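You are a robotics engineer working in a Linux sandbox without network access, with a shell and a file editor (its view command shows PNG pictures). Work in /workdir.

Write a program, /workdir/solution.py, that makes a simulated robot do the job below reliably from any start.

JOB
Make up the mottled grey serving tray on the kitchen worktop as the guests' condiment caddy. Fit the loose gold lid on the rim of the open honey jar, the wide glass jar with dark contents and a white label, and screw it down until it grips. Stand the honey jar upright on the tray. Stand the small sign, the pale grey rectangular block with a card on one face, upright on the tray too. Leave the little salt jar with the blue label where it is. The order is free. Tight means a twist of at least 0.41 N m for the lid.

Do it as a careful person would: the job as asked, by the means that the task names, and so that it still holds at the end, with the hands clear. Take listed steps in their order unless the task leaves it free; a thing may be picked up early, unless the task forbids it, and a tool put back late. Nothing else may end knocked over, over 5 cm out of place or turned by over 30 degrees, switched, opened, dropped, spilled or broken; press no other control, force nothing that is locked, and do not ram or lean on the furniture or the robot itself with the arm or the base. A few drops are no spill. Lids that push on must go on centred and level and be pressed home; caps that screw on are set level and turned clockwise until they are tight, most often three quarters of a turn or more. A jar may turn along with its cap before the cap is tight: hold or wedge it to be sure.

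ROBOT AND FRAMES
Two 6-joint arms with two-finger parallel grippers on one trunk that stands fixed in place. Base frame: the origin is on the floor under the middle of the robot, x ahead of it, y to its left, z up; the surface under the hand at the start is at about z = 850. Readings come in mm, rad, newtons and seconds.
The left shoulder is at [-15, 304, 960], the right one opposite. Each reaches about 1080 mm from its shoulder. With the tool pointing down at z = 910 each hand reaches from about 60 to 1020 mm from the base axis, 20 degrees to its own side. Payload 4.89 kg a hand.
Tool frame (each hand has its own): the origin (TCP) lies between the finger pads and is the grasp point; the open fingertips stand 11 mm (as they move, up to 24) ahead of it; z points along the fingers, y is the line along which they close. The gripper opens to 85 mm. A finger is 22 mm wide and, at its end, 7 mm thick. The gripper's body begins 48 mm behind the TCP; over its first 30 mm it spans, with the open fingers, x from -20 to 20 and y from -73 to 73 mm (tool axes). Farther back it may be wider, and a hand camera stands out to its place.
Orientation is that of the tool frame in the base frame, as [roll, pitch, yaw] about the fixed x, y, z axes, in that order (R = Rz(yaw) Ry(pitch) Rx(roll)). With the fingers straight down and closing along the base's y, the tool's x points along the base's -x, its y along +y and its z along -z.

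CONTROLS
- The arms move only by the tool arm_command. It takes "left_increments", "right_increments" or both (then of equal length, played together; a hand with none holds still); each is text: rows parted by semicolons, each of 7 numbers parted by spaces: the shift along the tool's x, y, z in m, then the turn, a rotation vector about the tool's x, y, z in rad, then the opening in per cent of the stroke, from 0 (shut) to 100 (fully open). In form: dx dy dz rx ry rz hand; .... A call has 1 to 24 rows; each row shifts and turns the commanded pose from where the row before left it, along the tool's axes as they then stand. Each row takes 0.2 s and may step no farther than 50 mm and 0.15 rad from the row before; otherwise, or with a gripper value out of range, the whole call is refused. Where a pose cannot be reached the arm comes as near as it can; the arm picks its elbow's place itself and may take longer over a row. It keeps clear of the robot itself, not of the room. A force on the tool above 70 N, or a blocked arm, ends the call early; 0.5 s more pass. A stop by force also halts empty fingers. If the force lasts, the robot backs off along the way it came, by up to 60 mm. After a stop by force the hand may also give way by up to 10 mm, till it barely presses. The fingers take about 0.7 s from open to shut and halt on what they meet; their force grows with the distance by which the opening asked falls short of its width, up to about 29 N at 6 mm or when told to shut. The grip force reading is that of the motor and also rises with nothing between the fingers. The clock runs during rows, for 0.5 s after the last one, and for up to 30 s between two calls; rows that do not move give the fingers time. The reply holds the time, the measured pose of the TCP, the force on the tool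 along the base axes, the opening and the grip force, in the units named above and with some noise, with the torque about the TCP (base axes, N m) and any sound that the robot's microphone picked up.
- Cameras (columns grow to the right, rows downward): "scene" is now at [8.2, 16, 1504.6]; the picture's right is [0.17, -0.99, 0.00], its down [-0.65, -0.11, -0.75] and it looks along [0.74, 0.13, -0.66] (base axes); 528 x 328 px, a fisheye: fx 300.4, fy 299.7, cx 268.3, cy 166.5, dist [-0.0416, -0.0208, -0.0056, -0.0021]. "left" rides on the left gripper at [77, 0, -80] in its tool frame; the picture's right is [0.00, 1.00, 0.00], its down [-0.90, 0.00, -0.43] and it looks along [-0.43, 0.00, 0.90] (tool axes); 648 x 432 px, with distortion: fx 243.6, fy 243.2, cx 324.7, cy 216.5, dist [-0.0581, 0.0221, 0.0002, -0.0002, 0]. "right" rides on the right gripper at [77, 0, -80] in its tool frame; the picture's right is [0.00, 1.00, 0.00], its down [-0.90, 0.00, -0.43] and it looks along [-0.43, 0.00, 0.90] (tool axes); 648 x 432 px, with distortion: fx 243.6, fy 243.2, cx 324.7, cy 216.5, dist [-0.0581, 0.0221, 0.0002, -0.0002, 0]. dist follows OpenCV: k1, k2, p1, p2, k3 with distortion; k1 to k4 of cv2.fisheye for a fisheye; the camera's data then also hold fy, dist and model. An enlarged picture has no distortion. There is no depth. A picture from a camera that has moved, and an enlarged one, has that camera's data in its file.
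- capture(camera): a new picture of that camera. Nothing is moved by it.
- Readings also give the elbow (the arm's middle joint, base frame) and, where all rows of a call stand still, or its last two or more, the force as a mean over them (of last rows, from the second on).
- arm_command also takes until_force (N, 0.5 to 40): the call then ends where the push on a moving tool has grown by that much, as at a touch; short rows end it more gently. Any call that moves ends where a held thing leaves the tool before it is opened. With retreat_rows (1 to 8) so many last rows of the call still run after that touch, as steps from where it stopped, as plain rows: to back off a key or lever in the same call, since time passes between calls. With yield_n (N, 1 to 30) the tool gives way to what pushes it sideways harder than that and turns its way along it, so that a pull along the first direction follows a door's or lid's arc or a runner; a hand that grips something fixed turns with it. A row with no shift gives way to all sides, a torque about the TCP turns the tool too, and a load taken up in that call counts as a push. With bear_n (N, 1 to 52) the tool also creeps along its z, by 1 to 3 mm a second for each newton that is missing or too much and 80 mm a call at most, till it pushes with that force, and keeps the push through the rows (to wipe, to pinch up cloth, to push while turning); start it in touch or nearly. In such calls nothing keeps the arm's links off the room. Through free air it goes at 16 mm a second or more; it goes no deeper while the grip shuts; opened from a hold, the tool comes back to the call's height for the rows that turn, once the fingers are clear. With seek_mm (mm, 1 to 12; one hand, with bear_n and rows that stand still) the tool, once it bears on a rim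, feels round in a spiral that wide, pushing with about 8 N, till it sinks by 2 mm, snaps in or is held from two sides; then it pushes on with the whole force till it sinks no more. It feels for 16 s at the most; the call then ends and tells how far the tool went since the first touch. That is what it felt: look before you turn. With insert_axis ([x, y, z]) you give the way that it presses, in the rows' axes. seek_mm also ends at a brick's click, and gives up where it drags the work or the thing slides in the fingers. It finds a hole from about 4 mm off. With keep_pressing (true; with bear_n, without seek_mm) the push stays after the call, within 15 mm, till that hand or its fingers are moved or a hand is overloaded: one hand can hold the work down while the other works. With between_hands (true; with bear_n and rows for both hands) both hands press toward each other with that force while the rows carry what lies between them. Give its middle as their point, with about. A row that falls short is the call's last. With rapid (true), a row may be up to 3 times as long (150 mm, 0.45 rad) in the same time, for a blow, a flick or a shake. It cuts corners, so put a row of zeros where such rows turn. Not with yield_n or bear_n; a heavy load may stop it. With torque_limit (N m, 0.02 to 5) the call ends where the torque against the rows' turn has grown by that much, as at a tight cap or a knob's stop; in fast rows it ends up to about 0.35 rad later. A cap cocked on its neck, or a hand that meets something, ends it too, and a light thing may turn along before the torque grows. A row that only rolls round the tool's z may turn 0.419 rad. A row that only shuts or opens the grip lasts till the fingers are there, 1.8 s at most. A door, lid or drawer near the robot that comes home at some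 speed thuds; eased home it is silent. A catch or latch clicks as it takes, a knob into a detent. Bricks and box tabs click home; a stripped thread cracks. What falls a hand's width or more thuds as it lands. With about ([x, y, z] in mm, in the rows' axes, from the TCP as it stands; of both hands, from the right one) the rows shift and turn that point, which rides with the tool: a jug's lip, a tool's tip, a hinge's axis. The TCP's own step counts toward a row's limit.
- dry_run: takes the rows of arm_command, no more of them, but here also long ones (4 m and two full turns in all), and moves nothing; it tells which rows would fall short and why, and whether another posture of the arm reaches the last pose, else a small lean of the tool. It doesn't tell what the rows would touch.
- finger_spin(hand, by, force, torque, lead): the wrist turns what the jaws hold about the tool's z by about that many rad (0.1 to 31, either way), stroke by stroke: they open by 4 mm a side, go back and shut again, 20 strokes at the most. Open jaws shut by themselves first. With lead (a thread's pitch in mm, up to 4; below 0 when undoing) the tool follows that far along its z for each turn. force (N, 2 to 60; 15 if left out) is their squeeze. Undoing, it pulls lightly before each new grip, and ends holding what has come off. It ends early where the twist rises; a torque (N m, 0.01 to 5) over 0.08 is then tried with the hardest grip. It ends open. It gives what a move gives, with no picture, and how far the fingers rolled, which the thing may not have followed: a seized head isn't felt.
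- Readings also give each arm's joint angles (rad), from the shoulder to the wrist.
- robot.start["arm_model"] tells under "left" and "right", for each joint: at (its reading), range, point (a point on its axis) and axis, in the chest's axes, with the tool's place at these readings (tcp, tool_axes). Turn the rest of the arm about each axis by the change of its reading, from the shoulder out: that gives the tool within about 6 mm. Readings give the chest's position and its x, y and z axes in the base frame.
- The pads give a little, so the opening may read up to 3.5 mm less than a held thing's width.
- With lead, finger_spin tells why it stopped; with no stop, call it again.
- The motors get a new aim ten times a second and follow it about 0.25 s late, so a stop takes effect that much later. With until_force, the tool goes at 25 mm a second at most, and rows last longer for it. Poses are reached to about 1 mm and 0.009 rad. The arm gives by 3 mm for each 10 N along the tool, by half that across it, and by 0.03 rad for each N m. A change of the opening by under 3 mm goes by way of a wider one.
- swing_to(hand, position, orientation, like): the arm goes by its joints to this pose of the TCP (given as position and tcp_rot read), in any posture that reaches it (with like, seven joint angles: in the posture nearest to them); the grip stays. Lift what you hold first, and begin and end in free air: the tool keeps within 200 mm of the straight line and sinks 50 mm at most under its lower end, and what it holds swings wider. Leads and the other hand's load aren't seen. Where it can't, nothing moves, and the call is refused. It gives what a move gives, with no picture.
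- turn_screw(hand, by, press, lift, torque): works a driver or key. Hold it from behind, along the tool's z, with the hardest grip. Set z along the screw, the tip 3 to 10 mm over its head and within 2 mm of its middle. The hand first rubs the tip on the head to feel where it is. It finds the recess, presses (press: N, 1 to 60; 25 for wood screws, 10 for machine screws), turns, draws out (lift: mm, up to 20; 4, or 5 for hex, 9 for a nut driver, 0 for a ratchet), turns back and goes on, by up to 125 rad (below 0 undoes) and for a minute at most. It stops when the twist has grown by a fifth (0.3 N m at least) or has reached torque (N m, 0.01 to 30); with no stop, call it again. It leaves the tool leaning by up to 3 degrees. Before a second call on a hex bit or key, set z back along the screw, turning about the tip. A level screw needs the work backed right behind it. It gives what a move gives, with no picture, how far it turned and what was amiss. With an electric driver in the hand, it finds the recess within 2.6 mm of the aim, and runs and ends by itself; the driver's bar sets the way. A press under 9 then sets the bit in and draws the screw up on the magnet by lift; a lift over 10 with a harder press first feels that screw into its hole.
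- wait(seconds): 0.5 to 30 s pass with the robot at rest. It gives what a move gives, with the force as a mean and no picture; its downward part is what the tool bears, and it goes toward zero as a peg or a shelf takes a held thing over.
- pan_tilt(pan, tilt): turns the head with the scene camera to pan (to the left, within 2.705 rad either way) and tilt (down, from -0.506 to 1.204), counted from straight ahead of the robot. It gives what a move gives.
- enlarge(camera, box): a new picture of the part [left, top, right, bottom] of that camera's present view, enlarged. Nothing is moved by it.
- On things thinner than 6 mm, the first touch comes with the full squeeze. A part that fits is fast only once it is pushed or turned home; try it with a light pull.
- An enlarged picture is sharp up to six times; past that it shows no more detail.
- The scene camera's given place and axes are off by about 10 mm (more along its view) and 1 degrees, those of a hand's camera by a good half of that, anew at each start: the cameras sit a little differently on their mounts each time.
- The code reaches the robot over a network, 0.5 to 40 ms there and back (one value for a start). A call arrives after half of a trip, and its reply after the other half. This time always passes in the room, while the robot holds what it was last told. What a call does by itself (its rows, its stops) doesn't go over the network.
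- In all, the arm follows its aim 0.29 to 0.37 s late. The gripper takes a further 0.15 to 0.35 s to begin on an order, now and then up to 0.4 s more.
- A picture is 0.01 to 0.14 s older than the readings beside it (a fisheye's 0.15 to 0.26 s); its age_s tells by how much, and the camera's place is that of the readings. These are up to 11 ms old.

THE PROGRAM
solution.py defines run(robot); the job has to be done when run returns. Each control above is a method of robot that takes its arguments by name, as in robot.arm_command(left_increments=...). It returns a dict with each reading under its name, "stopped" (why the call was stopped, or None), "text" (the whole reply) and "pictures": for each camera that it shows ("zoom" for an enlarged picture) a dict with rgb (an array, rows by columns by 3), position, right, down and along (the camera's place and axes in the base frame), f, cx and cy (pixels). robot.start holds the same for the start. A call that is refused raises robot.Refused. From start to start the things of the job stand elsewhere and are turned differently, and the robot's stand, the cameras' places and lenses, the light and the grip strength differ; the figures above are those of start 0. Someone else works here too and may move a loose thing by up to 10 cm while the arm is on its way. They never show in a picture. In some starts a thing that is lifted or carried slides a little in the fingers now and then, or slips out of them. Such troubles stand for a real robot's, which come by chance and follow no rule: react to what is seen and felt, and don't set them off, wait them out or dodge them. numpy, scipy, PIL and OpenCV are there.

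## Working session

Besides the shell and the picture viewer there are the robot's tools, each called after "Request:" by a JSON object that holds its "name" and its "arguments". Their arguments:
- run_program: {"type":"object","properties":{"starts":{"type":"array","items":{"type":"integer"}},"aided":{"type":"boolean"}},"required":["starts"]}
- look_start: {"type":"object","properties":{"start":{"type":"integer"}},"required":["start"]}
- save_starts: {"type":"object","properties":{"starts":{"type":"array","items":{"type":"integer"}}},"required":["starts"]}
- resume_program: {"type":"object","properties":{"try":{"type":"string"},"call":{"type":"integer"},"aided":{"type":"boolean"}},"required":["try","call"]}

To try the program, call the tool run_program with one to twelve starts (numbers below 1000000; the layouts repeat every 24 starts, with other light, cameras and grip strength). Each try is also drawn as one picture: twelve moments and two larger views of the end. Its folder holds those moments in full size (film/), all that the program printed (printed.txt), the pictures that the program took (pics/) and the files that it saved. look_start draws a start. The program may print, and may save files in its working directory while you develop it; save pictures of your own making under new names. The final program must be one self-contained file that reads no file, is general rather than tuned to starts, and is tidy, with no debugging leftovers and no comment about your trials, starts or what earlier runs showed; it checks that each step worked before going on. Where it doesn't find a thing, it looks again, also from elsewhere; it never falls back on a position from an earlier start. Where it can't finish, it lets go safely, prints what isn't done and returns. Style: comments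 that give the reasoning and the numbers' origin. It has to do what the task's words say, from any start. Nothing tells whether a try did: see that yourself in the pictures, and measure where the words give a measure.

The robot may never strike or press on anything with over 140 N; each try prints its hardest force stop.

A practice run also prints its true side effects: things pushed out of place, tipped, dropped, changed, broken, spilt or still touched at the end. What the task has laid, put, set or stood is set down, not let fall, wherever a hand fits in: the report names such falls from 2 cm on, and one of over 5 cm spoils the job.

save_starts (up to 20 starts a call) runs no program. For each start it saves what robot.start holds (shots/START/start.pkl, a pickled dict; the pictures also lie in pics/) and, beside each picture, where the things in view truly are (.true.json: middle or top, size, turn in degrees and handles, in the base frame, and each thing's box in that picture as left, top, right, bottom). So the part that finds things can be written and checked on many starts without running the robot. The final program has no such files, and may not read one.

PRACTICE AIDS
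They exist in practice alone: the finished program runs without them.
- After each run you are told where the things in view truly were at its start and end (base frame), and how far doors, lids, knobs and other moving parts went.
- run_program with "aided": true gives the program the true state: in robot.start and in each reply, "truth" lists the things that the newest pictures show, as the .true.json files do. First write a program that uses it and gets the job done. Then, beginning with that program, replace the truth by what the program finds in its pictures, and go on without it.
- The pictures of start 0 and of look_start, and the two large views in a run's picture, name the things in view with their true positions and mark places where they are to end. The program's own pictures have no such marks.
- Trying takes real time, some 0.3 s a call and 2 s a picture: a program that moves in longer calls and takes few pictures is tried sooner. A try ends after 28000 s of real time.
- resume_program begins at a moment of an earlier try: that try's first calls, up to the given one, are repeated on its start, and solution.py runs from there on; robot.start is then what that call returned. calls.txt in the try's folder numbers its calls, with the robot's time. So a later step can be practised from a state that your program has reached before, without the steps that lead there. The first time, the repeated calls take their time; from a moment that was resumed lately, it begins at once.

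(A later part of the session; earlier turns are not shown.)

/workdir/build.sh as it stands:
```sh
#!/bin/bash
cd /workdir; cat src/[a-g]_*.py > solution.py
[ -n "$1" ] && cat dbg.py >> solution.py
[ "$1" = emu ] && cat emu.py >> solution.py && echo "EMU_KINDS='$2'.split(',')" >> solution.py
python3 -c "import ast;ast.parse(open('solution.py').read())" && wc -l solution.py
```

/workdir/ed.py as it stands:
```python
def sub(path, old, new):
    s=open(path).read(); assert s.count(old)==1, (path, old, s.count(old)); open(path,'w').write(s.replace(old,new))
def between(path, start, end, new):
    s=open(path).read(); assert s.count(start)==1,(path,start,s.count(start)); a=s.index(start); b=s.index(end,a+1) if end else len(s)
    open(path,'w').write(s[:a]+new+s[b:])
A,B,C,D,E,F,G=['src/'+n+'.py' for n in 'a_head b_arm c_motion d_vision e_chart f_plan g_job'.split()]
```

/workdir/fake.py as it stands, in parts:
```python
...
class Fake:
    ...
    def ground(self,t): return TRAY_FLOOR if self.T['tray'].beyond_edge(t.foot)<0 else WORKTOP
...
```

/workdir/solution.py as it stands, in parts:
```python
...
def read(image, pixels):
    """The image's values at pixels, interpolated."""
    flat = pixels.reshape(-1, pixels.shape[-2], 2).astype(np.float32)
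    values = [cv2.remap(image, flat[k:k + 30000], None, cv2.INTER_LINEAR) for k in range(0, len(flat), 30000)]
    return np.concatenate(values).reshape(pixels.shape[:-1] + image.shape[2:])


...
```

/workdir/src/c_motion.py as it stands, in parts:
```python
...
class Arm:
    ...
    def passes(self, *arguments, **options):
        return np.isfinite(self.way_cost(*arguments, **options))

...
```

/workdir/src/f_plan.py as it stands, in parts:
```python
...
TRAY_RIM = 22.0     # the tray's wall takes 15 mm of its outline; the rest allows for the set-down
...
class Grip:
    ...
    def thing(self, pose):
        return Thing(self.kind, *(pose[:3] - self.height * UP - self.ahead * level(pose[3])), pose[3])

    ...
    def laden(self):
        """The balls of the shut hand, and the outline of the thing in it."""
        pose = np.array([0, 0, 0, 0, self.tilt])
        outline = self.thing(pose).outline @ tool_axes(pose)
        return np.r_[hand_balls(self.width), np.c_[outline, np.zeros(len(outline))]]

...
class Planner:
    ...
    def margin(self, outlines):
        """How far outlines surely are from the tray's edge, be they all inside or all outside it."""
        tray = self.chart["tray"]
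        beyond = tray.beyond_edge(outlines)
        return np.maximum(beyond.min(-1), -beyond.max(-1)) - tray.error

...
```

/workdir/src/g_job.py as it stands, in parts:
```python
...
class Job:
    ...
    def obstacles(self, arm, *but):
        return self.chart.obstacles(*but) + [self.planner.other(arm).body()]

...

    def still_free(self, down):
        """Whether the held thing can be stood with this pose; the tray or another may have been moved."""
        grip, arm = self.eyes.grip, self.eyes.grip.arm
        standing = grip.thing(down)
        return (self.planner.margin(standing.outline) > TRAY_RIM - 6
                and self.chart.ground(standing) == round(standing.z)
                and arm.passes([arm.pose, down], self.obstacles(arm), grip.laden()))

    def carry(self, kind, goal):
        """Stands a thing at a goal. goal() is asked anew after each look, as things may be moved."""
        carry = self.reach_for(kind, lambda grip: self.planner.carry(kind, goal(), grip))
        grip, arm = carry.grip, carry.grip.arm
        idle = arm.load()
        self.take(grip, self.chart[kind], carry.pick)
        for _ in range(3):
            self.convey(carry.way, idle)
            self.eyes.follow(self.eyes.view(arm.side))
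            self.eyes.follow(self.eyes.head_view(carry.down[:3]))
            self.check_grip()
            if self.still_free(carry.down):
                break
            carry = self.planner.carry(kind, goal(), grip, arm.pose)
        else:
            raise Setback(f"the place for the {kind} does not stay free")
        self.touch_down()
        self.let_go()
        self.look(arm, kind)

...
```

```bash
cd /workdir && grep -n "#" solution.py | cut -c1-135 | sed -n 1,200p
```

```text
22:WORKTOP = 850.0                 # height of the worktop, as given with the job
23:TRAY_FLOOR = WORKTOP + 4.0      # the tray's bottom is 4 mm thick
26:# Outer sizes of the things: length, width, height. The jar's height includes its lid.
27:# Only shapes are known beforehand; where the things stand is always found in pictures.
35:WEIGHT = {"jar": 4.6, "sign": 1.2}      # as the wrist feels them
37:CORNER = {"tray": 62.0, "sign": 0.0, **{kind: SIZE[kind][0] / 2 for kind in ROUND}}     # radii
126:# ---------------------------------------------------------------------------- the arms
128:# Link lengths as arm_model gives them: upper arm, forearm, the wrist's sideways offset,
129:# the wrist link, and from the wrist's centre to the TCP.
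131:STROKE = 85.0                   # the gripper's full opening
132:SPARE_REACH = 10.0              # arm_model is good to 6 mm, and a straight elbow is unsteady
133:SPARE_TURN = 0.06               # kept from the ends of each joint's range
134:CLEAR, ROOMY = 6.0, 30.0        # the least planned gap to anything, and the gap that is aimed for
135:HIGH = WORKTOP + 175.0          # TCP height at which the hand passes over all the things
183:FINGER_BALLS = 14               # so many of hand_balls belong to the fingers and their links
232:        within = np.delete(room, 2, -1).min(-1) > SPARE_TURN        # joint 3 is a dummy
233:        # Near a straight wrist, or near the base axis, small steps need large joint turns.
238:        # The radii are those of the joints' housings and of the forearm, as the pictures show them.
247:# Paces, in mm and rad to a row of 0.2 s. SLOW is the most at which a touch can end a move.
276:    middle: np.ndarray      # of the work area
308:        self.opening = STROKE       # the gap that the fingers were last told
309:        # At rest the hand hangs 440 mm from the arm's base, 28 degrees outward: there
310:        # neither hand nor elbow stands between the head camera and the worktop.
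315:        # The wrist flips in the free air straight ahead of the arm's base. Flipped, the hand
316:        # points 50 degrees inward, away from the tap.
416:        # The first few poses are where the hand is anyway; no joint may jump round its end.
420:        # A hand that stands tight already may still leave, as long as it comes no closer.
434:            # The first and last rows are half as long as the others.
463:            if stopped or miss > 12:    # poses are reached to about 1 mm
471:        rows = int(abs(angle) / 0.27) + 1       # two thirds of what a row may roll
493:        # A long way goes straight only at the height of the tallest thing or above it.
524:# ---------------------------------------------------------------------------- seeing
526:NEAREST, FARTHEST = 400.0, 1250.0   # from the robot's axis: the worktop's edge, and beyond all reach
527:ENOUGH_SEEN = 0.6               # a match counts in full once this share of a thing is in sight
602:# Radii and heights are measured in enlarged pictures of the things.
635:    # Brightness changes by under 0.5 % a pixel on the sign, and by 1 to 5 % on the tray.
686:        self.open = np.ones(self.rgb.shape[:2], np.float32)     # 0 where the robot is in the way
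758:        # Between two faces of the sign there is hardly an edge; its outline is what counts.
803:        rings = spokes[:, None] * np.arange(16, 33, 0.5)[:, None]   # the radii of jar's neck and lid
810:# ---------------------------------------------------------------------------- keeping track
824:    # The state holds a shift and a turn for each camera, then x, y and yaw for each thing.
826:    # The order is also that of the search: each thing is masked out for those after it.
829:    MOVED = 4.5                 # standard deviations beyond which a sighting means a move
832:        # As given with the job: 10 mm (more along the view) and 1 degree, a good half for a hand.
881:        # An error across the line of sight is stretched along the worktop.
919:# The least score that counts as a find: between those of true matches and of the best false ones.
921:PARTLY_SEEN, WELL_SEEN = 0.45, 0.7      # shares of a thing's outline that a view shows
922:AREA = 480.0                    # from the work area's middle: 380 mm to the farthest things, and a shove
923:SHOVE = 110.0                   # someone else may move a thing by 10 cm
924:HEAD_ZOOM = [132, 60, 396, 268]     # the middle half of the head's picture: 2 mm a pixel at the tray
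933:        self.seen_close = set()     # the kinds that a hand's camera has seen since they were found
935:        self.grip = None            # how a hand holds a thing, while it does
946:        # A picture is up to 0.26 s old, and an arm or the head takes a moment to settle.
987:            # Right where a thing is expected, a chance match is unlikely and less will do.
988:            # A move is believed only of a thing in full view: a part of it may fit in several ways.
1017:        rises = np.arange(-12.0, 44.0)      # from the fingertips to the pads' other end
1029:        reach = self.chart.slack(view, jar) + 15    # the lid may lie off the jar's middle
1034:# ---------------------------------------------------------------------------- planning
1037:APPROACH = 105.0    # from this far back along the fingers the hand is clear of what it will grip
1038:LID_APPROACH = 65.0     # the same over the flat lid, where the arm's reach is scarce
1039:# Things are carried just off the worktop, and as little over the tray's rim: one that
1040:# slips then stays upright between the fingers.
1043:TRAY_RIM = 22.0     # the tray's wall takes 15 mm of its outline; the rest allows for the set-down
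1044:OVERHEAD = 190.0    # camera height over a rim; the fingertips are then above all things
1045:# The lid lies 14 mm high and the shut fingertips stand 19 mm ahead of the TCP, so a TCP
1046:# 21 mm over the lid's foot keeps them 2 mm off the worktop.
1048:JAR_RIM, JAR_SHOULDER = 96.0, 76.0  # the second is where fingers that are shut on the lid would land
1049:BESIDE = 85.0       # from the jar's side to the lid's middle: room for the hand
1050:LID_SEATED, LID_HOME = 88.0, 86.0   # the lid's foot over the jar's: on the thread, and run down
1051:RUN_DOWN = 5.2      # the thread takes about 4.4 rad; the wrist can turn 6.1
1052:WOUND_BACK = -RUN_DOWN / 2 - 0.1    # the wrist's roll before it
1053:SWEEP = 0.45        # either way; farther round, the turning hand would meet the holder's camera
1098:            # The palm, 48 mm behind the TCP, is kept 6 mm off the lid's edge.
1101:            # From 28 mm behind the TCP on, and 14 mm to each side, the fingers' links would meet the sign.
1105:                # Held 20 mm off its middle, the sign gains reach and still does not swing in the pads.
1113:    feet: np.ndarray                        # the places for its foot
1114:    suits: callable = lambda thing: True    # a test of the thing as it would stand there
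1115:    cost: callable = lambda poses: 0.0      # of the hand's poses there
1123:    way: list               # from over the pick to over the set-down
1133:    stroke: np.ndarray      # the turning hand's poses at the start and end of a stroke
1257:            # Choices that follow each other are much alike, so after a few the next grip gets its turn.
1279:            for grip in grips(arm, later)[:5]:      # the more upright ones
1280:                # Some 40 of the easier poses stand for them all.
1304:        def cost(poses):    # best away from the worktop's edge, and with the wrist wound back
1330:        # A flipped wrist lies above the hand, so the fingers can come in almost level.
1337:        # The turning hand keeps its camera on the far side, and grips the lid's whole height.
1343:        costs[np.abs(np.diff(turner.roll(strokes))).max(1) > 1] = np.inf    # the last joint's end
1351:# ---------------------------------------------------------------------------- the job
1353:TOUCH = 5.0             # a push that ends a careful move; the force readings are good to 1 N
1354:NUDGE = 2.0             # ends a carry
1355:LEG = 30.0              # the light tray gives way to less, so the carried weight is checked this often
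1356:PRESS = 9.0             # keeps the lid on its thread
1357:THREAD_SINK = 1.5       # the thread draws the lid down by 2.8 mm; half of that shows that it has caught
1358:TWIST_AIM, TWIST_LEAST = 0.56, 0.47     # tight is 0.41; the thread's drag takes 0.05
1359:SEAL_STIFFNESS = 3.0    # N m a rad at the most, once the lid bears on the rim
1360:TRIES = 8               # setbacks after which a step is given up
1372:        self.searches = 0           # views since the finds last proved right: a false one is not repeated
1373:        self.calibrated = set()     # the arms whose camera's error has been measured
1374:        self.stood = {}             # where each thing stood first: there is worktop between these
1375:        self.unfit = []             # places that a thing had to be shifted from
1376:        self.refuge = None          # the last pose under which the held thing could be stood
1379:    # ------------------------------------------------------------------------ getting about
1404:                # A thing that has just slipped out may still end a move, so there is a second.
1411:    # ------------------------------------------------------------------------ looking
1478:            # From 7 mm aside, rings 10 mm higher or lower would look 0.4 mm off.
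1498:    # ------------------------------------------------------------------------ handling
1515:        # The fingers centre the thing between them; along the pads it stays where it stood.
1536:                # So light a push may be the sensor's noise; what is in the way stops the hand twice.
1561:        if grip.kind != "lid":      # the lid may lie on the jar, so it is searched for anew
1570:            if kind == "jar":       # it leaves only 7 mm to each open finger
1620:    # ------------------------------------------------------------------------ the steps
1634:            # No one grip reaches both the thing and the tray, so it is gripped anew on the way.
1654:        if self.eyes.lid_on:    # it lies there loose after a setback
1676:            # The wrist is best wound back already, ready to turn the lid.
1690:        with suppress(NoPlan):      # with no room there, it rises where it lay
1694:        above = shifted(seat, 22 * UP)      # 14 mm over the rim, as the lid may have slid down
1715:            # The fingers cannot go deep enough. They let the lid down the last bit, to grip it anew.
1727:        if arm.pose[2] > seat[2] + 2.5:     # the lid rests on the rim
1730:        # The free jar centres itself under the lid, and turns along once the lid is home.
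1734:            # Turning back frees a lid that has gone on askew. Lifted, it might still take the jar along.
1758:        # The lid is gripped first, so that the jar stays put while the holder comes.
1781:        # After 0.5 rad without a gain, the lid is sliding in the fingers.
1796:    # ------------------------------------------------------------------------ the whole
1817:            # What has fallen may stand right beside the fingers, so they stay shut until they are clear.
1854:                setbacks.clear()    # with one more thing out of the way, what has failed may work
```

```bash
cd /workdir && python3 - <<'EOF'
import glob
fs=sorted(glob.glob('src/[a-g]_*.py'))
for f in fs:
    s=open(f).read().strip('\n')
    open(f,'w').write(s+('\n' if f==fs[-1] else '\n\n\n'))
from ed import *
sub(G,"""NUDGE = 2.0             # ends a carry
LEG = 30.0              # the light tray gives way to less, so the carried weight is checked this often
PRESS = 9.0             # keeps the lid on its thread
""","""NUDGE = 2.0             # ends a carry: the least push that stands out from the noise
LEG = 30.0              # the light tray gives way to less, so the carried weight is checked this often
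PRESS = 9.0             # keeps the lid on its thread; about what seek_mm pushes with
""")
sub(F,"""JAR_RIM, JAR_SHOULDER = 96.0, 76.0  # the second is where fingers that are shut on the lid would land
BESIDE = 85.0       # from the jar's side to the lid's middle: room for the hand
LID_SEATED, LID_HOME = 88.0, 86.0   # the lid's foot over the jar's: on the thread, and run down
""","""BESIDE = 85.0       # from the jar's side to the lid's middle: room for the hand
# Heights over the jar's foot, from its shape.
JAR_RIM, JAR_SHOULDER = 96.0, 76.0  # the second is where fingers that are shut on the lid would land
LID_SEATED, LID_HOME = 88.0, 86.0   # of the lid's foot: on the thread, and run down
""")
sub(D,"# the radii of jar's neck and lid","# spans the jar's neck and the lid")
EOF
./build.sh; grep -n -B3 -A2 -- "# -------------------------------------------------------------------------" solution.py | head -70; grep -c "truth\|open(\|pickle\|EMU" solution.py; python3 -c "import ast;ast.parse(open('solution.py').read())"; tail -32 solution.py; md5sum solution.py
```

```text
1865 solution.py
123-    return np.hypot(np.maximum(a, 0), np.maximum(b, 0)) + np.minimum(np.maximum(a, b), 0)
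124-
125-
126:# ---------------------------------------------------------------------------- the arms
127-
128-# Link lengths as arm_model gives them: upper arm, forearm, the wrist's sideways offset,
--
521-            raise Setback(f"the {self.side} wrist did not change its posture")
522-
523-
524:# ---------------------------------------------------------------------------- seeing
525-
526-NEAREST, FARTHEST = 400.0, 1250.0   # from the robot's axis: the worktop's edge, and beyond all reach
--
809-        return replace(guess, x=best[0], y=best[1])
810-
811-
812:# ---------------------------------------------------------------------------- keeping track
813-
814-def widest(variance):
--
1033-        return shut > max(bare, LEAST_SCORE["shut jar"])
1034-
1035-
1036:# ---------------------------------------------------------------------------- planning
1037-
1038-HEADINGS = np.arange(-np.pi, np.pi, np.pi / 12)
--
1351-        return Hold(holder, poses[k], turner, strokes[k, [0, -1]]) if costs[k] < worst else None
1352-
1353-
1354:# ---------------------------------------------------------------------------- the job
1355-
1356-TOUCH = 5.0             # a push that ends a careful move; the force readings are good to 1 N
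0
        """Checks the finished tray with the hands away; what has been moved counts as undone again."""
        for arm in self.arms:
            self.rest(arm)
        self.eyes.follow(self.eyes.head_view(self.chart["tray"].foot))


def run(robot):
    """Does the first step that is still open, until none is or each has failed too often."""
    job = Job(robot)
    setbacks, fewest = Counter(), len(job.undone())
    for _ in range(6 * TRIES):
        steps = job.undone()
        choices = [words for words, step in steps.items() if step and setbacks[words] < TRIES]
        if not choices:
            break
        words = choices[0]
        try:
            if job.eyes.missing():
                job.survey()
            job.close_in()
            steps[words]()
            if len(job.undone()) < fewest:
                fewest = len(job.undone())
                setbacks.clear()    # with one more thing out of the way, what has failed may work
            if not job.undone():
                job.last_look()
        except Setback as setback:
            print(f"Setback: {setback}.")
            setbacks[words] += 1
            job.make_safe()
    job.make_safe()
    print("Not done: " + "; ".join(job.undone()) + "." if job.undone() else "Done.")
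70ef706f96a15ef5c4667cedd2f49de0  solution.py
```

Request:
{"name": "run_program", "arguments": {"starts": [100,101,102,103,104,105,106,107,108,109,110,111]}}

```text
start 100: the program ran to its end; ended at 420 s after 207 calls; force stops 0; side effects: none; picture: runs/024_start100/film.png
truly, at the start (base frame, mm): breakfast honey jar middle [803.0, -129.0, 898.0], turned -20.0 degrees; serving tray middle [1042.0, -329.0, 858.0], turned 143.0 degrees; wifi sign middle [949.0, -39.0, 907.0], turned -130.0 degrees; salt jar middle [717.0, -391.0, 892.0], turned -45.0 degrees; lid middle [686.0, -290.0, 857.0], turned -45.0 degrees
truly, at the end (base frame, mm): breakfast honey jar middle [949.0, -398.0, 902.0], turned -85.0 degrees; serving tray middle [1042.0, -329.0, 858.0], turned 143.0 degrees; wifi sign middle [1025.0, -275.0, 911.0], turned -135.0 degrees; back left burner knob middle [353.0, 545.0, 760.0], turned to 0.0 degrees (shut 0.0, open 160.0); back right burner knob middle [396.0, 502.0, 760.0], turned to 0.0 degrees (shut 0.0, open 160.0); kitchen tap spout middle [502.0, -919.0, 1146.0], turned to 0.0 degrees (shut 0.0, open 60.0); front right burner knob middle [438.0, 460.0, 760.0], turned to 0.0 degrees (shut 0.0, open 160.0); lid middle [647.0, -887.0, 1019.0], turned -115.0 degrees; washing-up liquid bottle middle [647.0, -887.0, 940.0], turned -115.0 degrees; scouring paste tub middle [717.0, -808.0, 899.0], turned -115.0 degrees; salt jar middle [717.0, -391.0, 892.0], turned -45.0 degrees; kitchen tap lever middle [523.0, -1024.0, 925.0], turned to -0.0 degrees (shut 0.0, open 40.0); glass hob lid middle [707.0, 963.0, 1175.0], turned to 90.0 degrees (shut 0.0, open 90.0)
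truly, parts that move: back left burner knob turns from 0 (shut) to 160 (open) degrees: 0 at the start, 0 to 0 on the way, 0 at the end; back right burner knob turns from 0 (shut) to 160 (open) degrees: 0 at the start, 0 to 0 on the way, 0 at the end; front left burner knob turns from 0 (shut) to 160 (open) degrees: 0 at the start, 0 to 0 on the way, 0 at the end; front right burner knob turns from 0 (shut) to 160 (open) degrees: 0 at the start, 0 to 0 on the way, 0 at the end; oven timer turns from 0 (shut) to 200 (open) degrees: 0 at the start, 0 to 0 on the way, 0 at the end; oven dial turns from 0 (shut) to 190 (open) degrees: 0 at the start, 0 to 0 on the way, 0 at the end; glass hob lid turns from 0 (shut) to 90 (open) degrees: 90 at the start, 90 to 90 on the way, 90 at the end; kitchen tap spout turns from 0 (shut) to 60 (open) degrees: 0 at the start, 0 to 0 on the way, 0 at the end
Done.

start 101: the program ran to its end; ended at 683 s after 368 calls; force stops 0; side effects: none; picture: runs/024_start101/film.png
truly, at the start (base frame, mm): breakfast honey jar middle [704.0, -199.0, 898.0], turned 57.0 degrees; serving tray middle [1088.0, -203.0, 858.0], turned -57.0 degrees; wifi sign middle [871.0, 24.0, 907.0], turned -76.0 degrees; lid middle [615.0, -290.0, 857.0], turned -45.0 degrees; salt jar middle [724.0, -365.0, 892.0], turned -45.0 degrees
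truly, at the end (base frame, mm): breakfast honey jar middle [1007.0, -310.0, 902.0], turned 6.0 degrees; serving tray middle [1088.0, -203.0, 858.0], turned -57.0 degrees; wifi sign middle [1023.0, -192.0, 911.0], turned -135.0 degrees; scouring paste tub middle [646.0, -808.0, 899.0], turned -115.0 degrees; kitchen tap spout middle [431.0, -919.0, 1146.0], turned to 0.0 degrees (shut 0.0, open 60.0); washing-up liquid bottle middle [577.0, -887.0, 940.0], turned -115.0 degrees; back right burner knob middle [325.0, 502.0, 760.0], turned to 0.0 degrees (shut 0.0, open 160.0); front right burner knob middle [368.0, 460.0, 760.0], turned to 0.0 degrees (shut 0.0, open 160.0); oven timer middle [198.0, 630.0, 760.0], turned to 0.0 degrees (shut 0.0, open 200.0); glass hob lid middle [637.0, 963.0, 1175.0], turned to 90.0 degrees (shut 0.0, open 90.0); salt jar middle [724.0, -365.0, 892.0], turned -45.0 degrees; oven dial middle [155.0, 672.0, 760.0], turned to 0.0 degrees (shut 0.0, open 190.0); kitchen tap lever middle [452.0, -1024.0, 925.0], turned to -0.0 degrees (shut 0.0, open 40.0)
truly, parts that move: back right burner knob turns from 0 (shut) to 160 (open) degrees: 0 at the start, 0 to 0 on the way, 0 at the end; back left burner knob turns from 0 (shut) to 160 (open) degrees: 0 at the start, 0 to 0 on the way, 0 at the end; front right burner knob turns from 0 (shut) to 160 (open) degrees: 0 at the start, 0 to 0 on the way, 0 at the end; front left burner knob turns from 0 (shut) to 160 (open) degrees: 0 at the start, 0 to 0 on the way, 0 at the end; oven timer turns from 0 (shut) to 200 (open) degrees: 0 at the start, 0 to 0 on the way, 0 at the end; glass hob lid turns from 0 (shut) to 90 (open) degrees: 90 at the start, 90 to 90 on the way, 90 at the end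; oven dial turns from 0 (shut) to 190 (open) degrees: 0 at the start, 0 to 0 on the way, 0 at the end; kitchen tap spout turns from 0 (shut) to 60 (open) degrees: 0 at the start, 0 to 0 on the way, 0 at the end
Setback: the sign was held up on its way.
Setback: the place for the jar does not stay free.
Setback: the jar has slipped out of the fingers.
Setback: the place for the jar does not stay free.
Done.

start 102: the program ran to its end; ended at 537 s after 268 calls; force stops 0; side effects: none; picture: runs/024_start102/film.png
truly, at the start (base frame, mm): breakfast honey jar middle [834.0, -68.0, 898.0], turned -137.0 degrees; serving tray middle [1069.0, -229.0, 858.0], turned -47.0 degrees; wifi sign middle [981.0, 47.0, 907.0], turned -12.0 degrees; lid middle [651.0, -254.0, 857.0], turned -45.0 degrees; salt jar middle [779.0, -309.0, 892.0], turned -45.0 degrees
truly, at the end (base frame, mm): breakfast honey jar middle [1019.0, -334.0, 902.0], turned 159.0 degrees; serving tray middle [1069.0, -229.0, 858.0], turned -47.0 degrees; wifi sign middle [1050.0, -248.0, 911.0], turned -30.0 degrees; kitchen tap spout middle [467.0, -883.0, 1146.0], turned to 0.0 degrees (shut 0.0, open 60.0); lid middle [612.0, -852.0, 1019.0], turned -115.0 degrees; washing-up liquid bottle middle [612.0, -852.0, 940.0], turned -115.0 degrees; back right burner knob middle [361.0, 538.0, 760.0], turned to 0.0 degrees (shut 0.0, open 160.0); scouring paste tub middle [681.0, -773.0, 899.0], turned -115.0 degrees; front right burner knob middle [403.0, 495.0, 760.0], turned to 0.0 degrees (shut 0.0, open 160.0); kitchen tap lever middle [488.0, -989.0, 925.0], turned to -0.0 degrees (shut 0.0, open 40.0); oven dial middle [191.0, 707.0, 760.0], turned to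 0.0 degrees (shut 0.0, open 190.0)
truly, parts that move: back right burner knob turns from 0 (shut) to 160 (open) degrees: 0 at the start, 0 to 0 on the way, 0 at the end; back left burner knob turns from 0 (shut) to 160 (open) degrees: 0 at the start, 0 to 0 on the way, 0 at the end; front right burner knob turns from 0 (shut) to 160 (open) degrees: 0 at the start, 0 to 0 on the way, 0 at the end; front left burner knob turns from 0 (shut) to 160 (open) degrees: 0 at the start, 0 to 0 on the way, 0 at the end; kitchen tap spout turns from 0 (shut) to 60 (open) degrees: 0 at the start, 0 to 0 on the way, 0 at the end; kitchen tap lever turns from 0 (shut) to 40 (open) degrees: -0 at the start, -0 to -0 on the way, -0 at the end; oven dial turns from 0 (shut) to 190 (open) degrees: 0 at the start, 0 to 0 on the way, 0 at the end; lighter trigger slides from 0 (shut) to 3 (open) mm: -0 at the start, -0 to -0 on the way, -0 at the end
Setback: the place for the jar does not stay free.
Done.

start 103: the program ran to its end; ended at 544 s after 268 calls; force stops 0; side effects: none; picture: runs/024_start103/film.png
truly, at the start (base frame, mm): breakfast honey jar middle [710.0, -184.0, 898.0], turned 106.0 degrees; serving tray middle [1073.0, -145.0, 858.0], turned 132.0 degrees; wifi sign middle [867.0, 81.0, 907.0], turned 151.0 degrees; lid middle [615.0, -290.0, 857.0], turned -45.0 degrees; salt jar middle [786.0, -303.0, 892.0], turned -45.0 degrees
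truly, at the end (base frame, mm): breakfast honey jar middle [1006.0, -264.0, 902.0], turned 55.0 degrees; serving tray middle [1073.0, -145.0, 858.0], turned 132.0 degrees; wifi sign middle [1024.0, -166.0, 911.0], turned 165.0 degrees; scouring paste tub middle [646.0, -808.0, 899.0], turned -115.0 degrees; kitchen tap spout middle [431.0, -919.0, 1146.0], turned to 0.0 degrees (shut 0.0, open 60.0); washing-up liquid bottle middle [576.0, -887.0, 940.0], turned -115.0 degrees; back right burner knob middle [325.0, 502.0, 760.0], turned to 0.0 degrees (shut 0.0, open 160.0); front right burner knob middle [368.0, 460.0, 760.0], turned to 0.0 degrees (shut 0.0, open 160.0); oven timer middle [198.0, 629.0, 760.0], turned to 0.0 degrees (shut 0.0, open 200.0); glass hob lid middle [637.0, 962.0, 1175.0], turned to 90.0 degrees (shut 0.0, open 90.0); kitchen tap lever middle [452.0, -1024.0, 925.0], turned to -0.0 degrees (shut 0.0, open 40.0)
truly, parts that move: back right burner knob turns from 0 (shut) to 160 (open) degrees: 0 at the start, 0 to 0 on the way, 0 at the end; back left burner knob turns from 0 (shut) to 160 (open) degrees: 0 at the start, 0 to 0 on the way, 0 at the end; front right burner knob turns from 0 (shut) to 160 (open) degrees: 0 at the start, 0 to 0 on the way, 0 at the end; front left burner knob turns from 0 (shut) to 160 (open) degrees: 0 at the start, 0 to 0 on the way, 0 at the end; oven timer turns from 0 (shut) to 200 (open) degrees: 0 at the start, 0 to 0 on the way, 0 at the end; glass hob lid turns from 0 (shut) to 90 (open) degrees: 90 at the start, 90 to 90 on the way, 90 at the end; oven dial turns from 0 (shut) to 190 (open) degrees: 0 at the start, 0 to 0 on the way, 0 at the end; kitchen tap spout turns from 0 (shut) to 60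 (open) degrees: 0 at the start, 0 to 0 on the way, 0 at the end
Setback: the place for the sign does not stay free.
Done.

start 104: the program ran to its end; ended at 476 s after 232 calls; force stops 0; side effects: none; picture: runs/024_start104/film.png
truly, at the start (base frame, mm): breakfast honey jar middle [697.0, -172.0, 898.0], turned -3.0 degrees; serving tray middle [901.0, -428.0, 858.0], turned 134.0 degrees; wifi sign middle [967.0, -75.0, 907.0], turned 17.0 degrees; salt jar middle [644.0, -445.0, 892.0], turned -45.0 degrees; lid middle [615.0, -290.0, 857.0], turned -45.0 degrees
truly, at the end (base frame, mm): breakfast honey jar middle [816.0, -470.0, 902.0], turned -92.0 degrees; serving tray middle [901.0, -431.0, 858.0], turned 134.0 degrees; wifi sign middle [944.0, -374.0, 911.0], turned -1.0 degrees; salt jar middle [644.0, -445.0, 892.0], turned -45.0 degrees; scouring paste tub middle [646.0, -808.0, 899.0], turned -115.0 degrees; kitchen tap spout middle [431.0, -919.0, 1146.0], turned to 0.0 degrees (shut 0.0, open 60.0); washing-up liquid bottle middle [577.0, -887.0, 940.0], turned -115.0 degrees; back right burner knob middle [325.0, 502.0, 760.0], turned to 0.0 degrees (shut 0.0, open 160.0); front right burner knob middle [368.0, 460.0, 760.0], turned to 0.0 degrees (shut 0.0, open 160.0); oven timer middle [198.0, 630.0, 760.0], turned to 0.0 degrees (shut 0.0, open 200.0); glass hob lid middle [637.0, 963.0, 1175.0], turned to 90.0 degrees (shut 0.0, open 90.0); lid middle [816.0, -470.0, 947.0], turned -17.0 degrees; kitchen tap lever middle [452.0, -1024.0, 925.0], turned to -0.0 degrees (shut 0.0, open 40.0)
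truly, parts that move: back right burner knob turns from 0 (shut) to 160 (open) degrees: 0 at the start, 0 to 0 on the way, 0 at the end; back left burner knob turns from 0 (shut) to 160 (open) degrees: 0 at the start, 0 to 0 on the way, 0 at the end; front right burner knob turns from 0 (shut) to 160 (open) degrees: 0 at the start, 0 to 0 on the way, 0 at the end; front left burner knob turns from 0 (shut) to 160 (open) degrees: 0 at the start, 0 to 0 on the way, 0 at the end; oven timer turns from 0 (shut) to 200 (open) degrees: 0 at the start, 0 to 0 on the way, 0 at the end; glass hob lid turns from 0 (shut) to 90 (open) degrees: 90 at the start, 90 to 90 on the way, 90 at the end; kitchen tap spout turns from 0 (shut) to 60 (open) degrees: 0 at the start, 0 to 0 on the way, 0 at the end; coffee maker lid turns from 0 (shut) to 85 (open) degrees: -0 at the start, -0 to -0 on the way, -0 at the end
Done.

start 105: the program ran to its end; ended at 458 s after 222 calls; force stops 0; side effects: none; picture: runs/024_start105/film.png
truly, at the start (base frame, mm): breakfast honey jar middle [776.0, -74.0, 898.0], turned 178.0 degrees; serving tray middle [1044.0, -177.0, 858.0], turned -49.0 degrees; wifi sign middle [901.0, -7.0, 907.0], turned -120.0 degrees; lid middle [615.0, -290.0, 857.0], turned -45.0 degrees; salt jar middle [760.0, -329.0, 892.0], turned -45.0 degrees
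truly, at the end (base frame, mm): breakfast honey jar middle [914.0, -227.0, 902.0], turned 115.0 degrees; serving tray middle [1044.0, -177.0, 858.0], turned -49.0 degrees; wifi sign middle [1007.0, -150.0, 911.0], turned -135.0 degrees; lid middle [576.0, -887.0, 1019.0], turned -115.0 degrees; scouring paste tub middle [646.0, -808.0, 899.0], turned -115.0 degrees; kitchen tap spout middle [431.0, -919.0, 1146.0], turned to 0.0 degrees (shut 0.0, open 60.0); washing-up liquid bottle middle [576.0, -887.0, 940.0], turned -115.0 degrees; back right burner knob middle [325.0, 502.0, 760.0], turned to 0.0 degrees (shut 0.0, open 160.0); front right burner knob middle [368.0, 460.0, 760.0], turned to 0.0 degrees (shut 0.0, open 160.0); oven timer middle [198.0, 629.0, 760.0], turned to 0.0 degrees (shut 0.0, open 200.0); glass hob lid middle [637.0, 962.0, 1175.0], turned to 90.0 degrees (shut 0.0, open 90.0); kitchen tap lever middle [452.0, -1024.0, 925.0], turned to -0.0 degrees (shut 0.0, open 40.0)
truly, parts that move: back right burner knob turns from 0 (shut) to 160 (open) degrees: 0 at the start, 0 to 0 on the way, 0 at the end; back left burner knob turns from 0 (shut) to 160 (open) degrees: 0 at the start, 0 to 0 on the way, 0 at the end; front right burner knob turns from 0 (shut) to 160 (open) degrees: 0 at the start, 0 to 0 on the way, 0 at the end; front left burner knob turns from 0 (shut) to 160 (open) degrees: 0 at the start, 0 to 0 on the way, 0 at the end; oven timer turns from 0 (shut) to 200 (open) degrees: 0 at the start, 0 to 0 on the way, 0 at the end; glass hob lid turns from 0 (shut) to 90 (open) degrees: 90 at the start, 90 to 90 on the way, 90 at the end; lighter trigger slides from 0 (shut) to 3 (open) mm: -0 at the start, -0 to -0 on the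 way, -0 at the end; coffee maker lid turns from 0 (shut) to 85 (open) degrees: -0 at the start, -0 to -0 on the way, -0 at the end
Setback: the jar was held up on its way.
Done.

start 106: the program ran to its end; ended at 967 s after 493 calls; force stops 0; side effects: none; picture: runs/024_start106/film.png
truly, at the start (base frame, mm): breakfast honey jar middle [607.0, -181.0, 898.0], turned -45.0 degrees; serving tray middle [953.0, -319.0, 858.0], turned -42.0 degrees; wifi sign middle [822.0, -41.0, 907.0], turned 43.0 degrees; salt jar middle [649.0, -440.0, 892.0], turned -45.0 degrees; lid middle [615.0, -290.0, 857.0], turned -45.0 degrees
truly, at the end (base frame, mm): breakfast honey jar middle [834.0, -382.0, 902.0], turned -108.0 degrees; serving tray middle [953.0, -319.0, 858.0], turned -42.0 degrees; wifi sign middle [952.0, -300.0, 911.0], turned 15.0 degrees; scouring paste tub middle [646.0, -808.0, 899.0], turned -115.0 degrees; kitchen tap spout middle [431.0, -919.0, 1146.0], turned to 0.0 degrees (shut 0.0, open 60.0); washing-up liquid bottle middle [577.0, -887.0, 940.0], turned -115.0 degrees; salt jar middle [649.0, -440.0, 892.0], turned -45.0 degrees; back right burner knob middle [325.0, 502.0, 760.0], turned to 0.0 degrees (shut 0.0, open 160.0); front right burner knob middle [368.0, 460.0, 760.0], turned to 0.0 degrees (shut 0.0, open 160.0); glass hob lid middle [637.0, 963.0, 1175.0], turned to 90.0 degrees (shut 0.0, open 90.0); kitchen tap lever middle [452.0, -1024.0, 925.0], turned to -0.0 degrees (shut 0.0, open 40.0)
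truly, parts that move: back right burner knob turns from 0 (shut) to 160 (open) degrees: 0 at the start, 0 to 0 on the way, 0 at the end; back left burner knob turns from 0 (shut) to 160 (open) degrees: 0 at the start, 0 to 0 on the way, 0 at the end; front right burner knob turns from 0 (shut) to 160 (open) degrees: 0 at the start, 0 to 0 on the way, 0 at the end; front left burner knob turns from 0 (shut) to 160 (open) degrees: 0 at the start, 0 to 0 on the way, 0 at the end; oven timer turns from 0 (shut) to 200 (open) degrees: 0 at the start, 0 to 0 on the way, 0 at the end; glass hob lid turns from 0 (shut) to 90 (open) degrees: 90 at the start, 90 to 90 on the way, 90 at the end; oven dial turns from 0 (shut) to 190 (open) degrees: 0 at the start, 0 to 0 on the way, 0 at the end; kitchen tap spout turns from 0 (shut) to 60 (open) degrees: 0 at the start, 0 to 0 on the way, 0 at the end
Setback: the sign was held up on its way.
Setback: the sign was held up on its way.
Setback: the place for the sign does not stay free.
Setback: the place for the sign does not stay free.
Setback: the place for the sign does not stay free.
Setback: the lid has slipped out of the fingers.
Setback: the place for the sign does not stay free.
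Setback: the sign was held up on its way.
Done.

start 107: the program ran to its end; ended at 482 s after 258 calls; force stops 0; side effects: none; picture: runs/024_start107/film.png
truly, at the start (base frame, mm): breakfast honey jar middle [735.0, -106.0, 898.0], turned -109.0 degrees; serving tray middle [1024.0, -308.0, 858.0], turned 138.0 degrees; wifi sign middle [955.0, -95.0, 907.0], turned -111.0 degrees; lid middle [615.0, -290.0, 857.0], turned -45.0 degrees; salt jar middle [718.0, -371.0, 892.0], turned -45.0 degrees
truly, at the end (base frame, mm): breakfast honey jar middle [943.0, -352.0, 902.0], turned -175.0 degrees; serving tray middle [1024.0, -308.0, 858.0], turned 138.0 degrees; wifi sign middle [1027.0, -241.0, 911.0], turned -134.0 degrees; lid middle [577.0, -887.0, 1019.0], turned -115.0 degrees; scouring paste tub middle [646.0, -808.0, 899.0], turned -115.0 degrees; kitchen tap spout middle [431.0, -919.0, 1146.0], turned to 0.0 degrees (shut 0.0, open 60.0); washing-up liquid bottle middle [577.0, -887.0, 940.0], turned -115.0 degrees; back right burner knob middle [325.0, 502.0, 760.0], turned to 0.0 degrees (shut 0.0, open 160.0); front right burner knob middle [368.0, 460.0, 760.0], turned to 0.0 degrees (shut 0.0, open 160.0); salt jar middle [718.0, -371.0, 892.0], turned -45.0 degrees; glass hob lid middle [637.0, 963.0, 1175.0], turned to 90.0 degrees (shut 0.0, open 90.0); oven dial middle [155.0, 672.0, 760.0], turned to 0.0 degrees (shut 0.0, open 190.0); kitchen tap lever middle [452.0, -1024.0, 925.0], turned to -0.0 degrees (shut 0.0, open 40.0)
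truly, parts that move: back right burner knob turns from 0 (shut) to 160 (open) degrees: 0 at the start, 0 to 0 on the way, 0 at the end; back left burner knob turns from 0 (shut) to 160 (open) degrees: 0 at the start, 0 to 0 on the way, 0 at the end; front right burner knob turns from 0 (shut) to 160 (open) degrees: 0 at the start, 0 to 0 on the way, 0 at the end; front left burner knob turns from 0 (shut) to 160 (open) degrees: 0 at the start, 0 to 0 on the way, 0 at the end; oven timer turns from 0 (shut) to 200 (open) degrees: 0 at the start, 0 to 0 on the way, 0 at the end; glass hob lid turns from 0 (shut) to 90 (open) degrees: 90 at the start, 90 to 90 on the way, 90 at the end; oven dial turns from 0 (shut) to 190 (open) degrees: 0 at the start, 0 to 0 on the way, 0 at the end; kitchen tap spout turns from 0 (shut) to 60 (open) degrees: 0 at the start, 0 to 0 on the way, 0 at the end
Setback: the place for the sign does not stay free.
Done.

start 108: the program ran to its end; ended at 431 s after 216 calls; force stops 0; side effects: none; picture: runs/024_start108/film.png
truly, at the start (base frame, mm): breakfast honey jar middle [766.0, -167.0, 898.0], turned 164.0 degrees; serving tray middle [1013.0, -396.0, 858.0], turned 140.0 degrees; wifi sign middle [1002.0, -142.0, 907.0], turned 48.0 degrees; lid middle [651.0, -325.0, 857.0], turned -45.0 degrees; salt jar middle [738.0, -483.0, 892.0], turned -45.0 degrees
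truly, at the end (base frame, mm): breakfast honey jar middle [943.0, -428.0, 902.0], turned 101.0 degrees; serving tray middle [1013.0, -396.0, 858.0], turned 140.0 degrees; wifi sign middle [1031.0, -312.0, 911.0], turned 46.0 degrees; back left burner knob middle [318.0, 509.0, 760.0], turned to 0.0 degrees (shut 0.0, open 160.0); back right burner knob middle [361.0, 467.0, 760.0], turned to 0.0 degrees (shut 0.0, open 160.0); lid middle [612.0, -923.0, 1019.0], turned -115.0 degrees; kitchen tap spout middle [467.0, -954.0, 1146.0], turned to 0.0 degrees (shut 0.0, open 60.0); front right burner knob middle [403.0, 425.0, 760.0], turned to 0.0 degrees (shut 0.0, open 160.0); scouring paste tub middle [681.0, -843.0, 899.0], turned -115.0 degrees; salt jar middle [738.0, -483.0, 892.0], turned -45.0 degrees; washing-up liquid bottle middle [612.0, -923.0, 940.0], turned -115.0 degrees; oven dial middle [191.0, 637.0, 760.0], turned to 0.0 degrees (shut 0.0, open 190.0); glass hob lid middle [672.0, 927.0, 1175.0], turned to 90.0 degrees (shut 0.0, open 90.0)
truly, parts that move: back left burner knob turns from 0 (shut) to 160 (open) degrees: 0 at the start, 0 to 0 on the way, 0 at the end; back right burner knob turns from 0 (shut) to 160 (open) degrees: 0 at the start, 0 to 0 on the way, 0 at the end; front left burner knob turns from 0 (shut) to 160 (open) degrees: 0 at the start, 0 to 0 on the way, 0 at the end; front right burner knob turns from 0 (shut) to 160 (open) degrees: 0 at the start, 0 to 0 on the way, 0 at the end; oven timer turns from 0 (shut) to 200 (open) degrees: 0 at the start, 0 to 0 on the way, 0 at the end; oven dial turns from 0 (shut) to 190 (open) degrees: 0 at the start, 0 to 0 on the way, 0 at the end; glass hob lid turns from 0 (shut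) to 90 (open) degrees: 90 at the start, 90 to 90 on the way, 90 at the end; kitchen tap spout turns from 0 (shut) to 60 (open) degrees: 0 at the start, 0 to 0 on the way, 0 at the end
Done.

start 109: the program ran to its end; ended at 676 s after 345 calls; force stops 0; side effects: none; picture: runs/024_start109/film.png
truly, at the start (base frame, mm): breakfast honey jar middle [595.0, 401.0, 898.0], turned 126.0 degrees; serving tray middle [850.0, 613.0, 858.0], turned 3.0 degrees; wifi sign middle [560.0, 560.0, 907.0], turned 159.0 degrees; lid middle [590.0, 230.0, 857.0], turned 0.0 degrees; salt jar middle [720.0, 313.0, 892.0], turned 0.0 degrees
truly, at the end (base frame, mm): breakfast honey jar middle [802.0, 684.0, 902.0], turned 88.0 degrees; serving tray middle [850.0, 613.0, 858.0], turned 3.0 degrees; wifi sign middle [842.0, 520.0, 911.0], turned 135.0 degrees; lid middle [802.0, 684.0, 947.0], turned 92.0 degrees; salt jar middle [720.0, 313.0, 892.0], turned 0.0 degrees
truly, parts that move: lighter trigger slides from 0 (shut) to 3 (open) mm: -0 at the start, -0 to -0 on the way, -0 at the end; coffee maker lid turns from 0 (shut) to 85 (open) degrees: -0 at the start, -0 to -0 on the way, -0 at the end; pan cupboard door turns from 0 (shut) to 88 (open) degrees: 0 at the start, 0 to 0 on the way, 0 at the end; kitchen tap spout turns from 0 (shut) to 60 (open) degrees: 0 at the start, 0 to 0 on the way, 0 at the end; kitchen tap lever turns from 0 (shut) to 40 (open) degrees: -0 at the start, -0 to -0 on the way, -0 at the end; coffee maker switch turns from 0 (shut) to 36 (open) degrees: -0 at the start, -0 to -0 on the way, -0 at the end
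Setback: the place for the sign does not stay free.
Setback: the sign was held up on its way.
Setback: the place for the jar does not stay free.
Done.

start 110: the program ran to its end; ended at 432 s after 214 calls; force stops 0; side effects: none; picture: runs/024_start110/film.png
truly, at the start (base frame, mm): breakfast honey jar middle [758.0, -104.0, 898.0], turned 64.0 degrees; serving tray middle [969.0, -241.0, 858.0], turned -52.0 degrees; wifi sign middle [901.0, 5.0, 907.0], turned 35.0 degrees; salt jar middle [665.0, -339.0, 892.0], turned -45.0 degrees; lid middle [651.0, -254.0, 857.0], turned -45.0 degrees
truly, at the end (base frame, mm): breakfast honey jar middle [865.0, -286.0, 902.0], turned -3.0 degrees; serving tray middle [969.0, -241.0, 858.0], turned -52.0 degrees; wifi sign middle [974.0, -202.0, 911.0], turned 15.0 degrees; kitchen tap spout middle [467.0, -883.0, 1146.0], turned to 0.0 degrees (shut 0.0, open 60.0); lid middle [612.0, -852.0, 1019.0], turned -115.0 degrees; washing-up liquid bottle middle [612.0, -852.0, 940.0], turned -115.0 degrees; back right burner knob middle [361.0, 538.0, 760.0], turned to 0.0 degrees (shut 0.0, open 160.0); scouring paste tub middle [681.0, -773.0, 899.0], turned -115.0 degrees; back left burner knob middle [318.0, 580.0, 760.0], turned to 0.0 degrees (shut 0.0, open 160.0); front right burner knob middle [403.0, 495.0, 760.0], turned to 0.0 degrees (shut 0.0, open 160.0); kitchen tap lever middle [488.0, -989.0, 925.0], turned to -0.0 degrees (shut 0.0, open 40.0); salt jar middle [665.0, -339.0, 892.0], turned -45.0 degrees; oven dial middle [191.0, 707.0, 760.0], turned to 0.0 degrees (shut 0.0, open 190.0)
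truly, parts that move: back right burner knob turns from 0 (shut) to 160 (open) degrees: 0 at the start, 0 to 0 on the way, 0 at the end; front right burner knob turns from 0 (shut) to 160 (open) degrees: 0 at the start, 0 to 0 on the way, 0 at the end; back left burner knob turns from 0 (shut) to 160 (open) degrees: 0 at the start, 0 to 0 on the way, 0 at the end; front left burner knob turns from 0 (shut) to 160 (open) degrees: 0 at the start, 0 to 0 on the way, 0 at the end; oven timer turns from 0 (shut) to 200 (open) degrees: 0 at the start, 0 to 0 on the way, 0 at the end; oven dial turns from 0 (shut) to 190 (open) degrees: 0 at the start, 0 to 0 on the way, 0 at the end; kitchen tap spout turns from 0 (shut) to 60 (open) degrees: 0 at the start, 0 to 0 on the way, 0 at the end; kitchen tap lever turns from 0 (shut) to 40 (open) degrees: -0 at the start, -0 to -0 on the way, -0 at the end
Done.

start 111: the program ran to its end; ended at 458 s after 239 calls; force stops 0; side effects: none; picture: runs/024_start111/film.png
truly, at the start (base frame, mm): breakfast honey jar middle [677.0, -161.0, 898.0], turned 121.0 degrees; serving tray middle [1088.0, -184.0, 858.0], turned -42.0 degrees; wifi sign middle [896.0, 55.0, 907.0], turned -26.0 degrees; lid middle [615.0, -290.0, 857.0], turned -45.0 degrees; salt jar middle [784.0, -304.0, 892.0], turned -45.0 degrees
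truly, at the end (base frame, mm): breakfast honey jar middle [1022.0, -303.0, 902.0], turned 70.0 degrees; serving tray middle [1088.0, -184.0, 858.0], turned -42.0 degrees; wifi sign middle [1055.0, -200.0, 911.0], turned 0.0 degrees; scouring paste tub middle [646.0, -808.0, 899.0], turned -115.0 degrees; kitchen tap spout middle [431.0, -919.0, 1146.0], turned to 0.0 degrees (shut 0.0, open 60.0); washing-up liquid bottle middle [577.0, -887.0, 940.0], turned -115.0 degrees; back right burner knob middle [325.0, 502.0, 760.0], turned to 0.0 degrees (shut 0.0, open 160.0); front right burner knob middle [368.0, 460.0, 760.0], turned to 0.0 degrees (shut 0.0, open 160.0); glass hob lid middle [637.0, 963.0, 1175.0], turned to 90.0 degrees (shut 0.0, open 90.0); oven dial middle [155.0, 672.0, 760.0], turned to 0.0 degrees (shut 0.0, open 190.0); kitchen tap lever middle [452.0, -1024.0, 925.0], turned to -0.0 degrees (shut 0.0, open 40.0)
truly, parts that move: back right burner knob turns from 0 (shut) to 160 (open) degrees: 0 at the start, 0 to 0 on the way, 0 at the end; back left burner knob turns from 0 (shut) to 160 (open) degrees: 0 at the start, 0 to 0 on the way, 0 at the end; front right burner knob turns from 0 (shut) to 160 (open) degrees: 0 at the start, 0 to 0 on the way, 0 at the end; front left burner knob turns from 0 (shut) to 160 (open) degrees: 0 at the start, 0 to 0 on the way, 0 at the end; oven timer turns from 0 (shut) to 200 (open) degrees: 0 at the start, 0 to 0 on the way, 0 at the end; glass hob lid turns from 0 (shut) to 90 (open) degrees: 90 at the start, 90 to 90 on the way, 90 at the end; kitchen tap spout turns from 0 (shut) to 60 (open) degrees: 0 at the start, 0 to 0 on the way, 0 at the end; kitchen tap lever turns from 0 (shut) to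 40 (open) degrees: -0 at the start, -0 to -0 on the way, -0 at the end
Done.
```

```bash
cd /workdir && grep -n "standing" /tmp/src_023/g_job.py; grep -h "took:" runs/023_start*/log.txt | sed 's/.*height \([0-9.]*\).*/\1/' | sort -n | uniq -c | awk '{printf "%s×%s ",$2,$1}'; echo; python3 - <<'EOF'
from ed import *
between(G,'''    def still_free(self, down):''','''    def carry(self, kind, goal):''','''    def still_free(self, carry):
        """Whether a carry can end as planned; the tray or another thing may have been moved."""
        grip, arm = carry.grip, carry.grip.arm
        standing = grip.thing(carry.down)
        return (self.planner.margin(standing.outline) > TRAY_RIM - 6
                and self.chart.ground(standing) == round(standing.z)
                and arm.passes([arm.pose, carry.down], self.obstacles(arm), grip.laden()))

''')
sub(G,"if self.still_free(carry.down):","if self.still_free(carry):")
EOF
./build.sh; ls runs/024_start106 runs/024_start106/film; grep -v "^$" runs/024_start106/calls.txt | sed -n 1,5p | cut -c1-200
```

```text
240:            standing = grip.thing(carry.down)
241:            if (self.planner.margin(standing.outline) > TRAY_RIM - 6 and self.chart.ground(standing) == round(standing.z)
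20.4×1 20.6×3 20.7×4 20.8×2 20.9×5 21.0×4 21.1×4 21.2×2 21.3×2 21.5×3 21.6×2 21.7×3 22.1×1 58.4×1 59.3×1 59.6×1 64.3×1 64.4×1 65.1×2 65.2×1 65.5×1 68.0×1 68.2×1 68.6×2 68.8×1 68.9×1 69.0×1 70.5×1 95.2×1 95.4×1 99.8×1 100.4×1 100.6×1 100.7×1 101.0×2 104.7×1 105.3×1 105.5×1 105.7×1 105.8×1 106.1×1 106.2×2 
1865 solution.py
runs/024_start106:
calls.txt
film
film.png
pics
printed.txt
solution.py

runs/024_start106/film:
00_0s.png
01_31s.png
02_71s.png
03_116s.png
04_167s.png
05_220s.png
06_278s.png
07_356s.png
08_443s.png
09_632s.png
10_786s.png
11_967s.png
1 3.8 s arm_command
2 6.0 s arm_command
3 7.2 s pan_tilt
4 8.2 s wait
5 8.2 s capture
```

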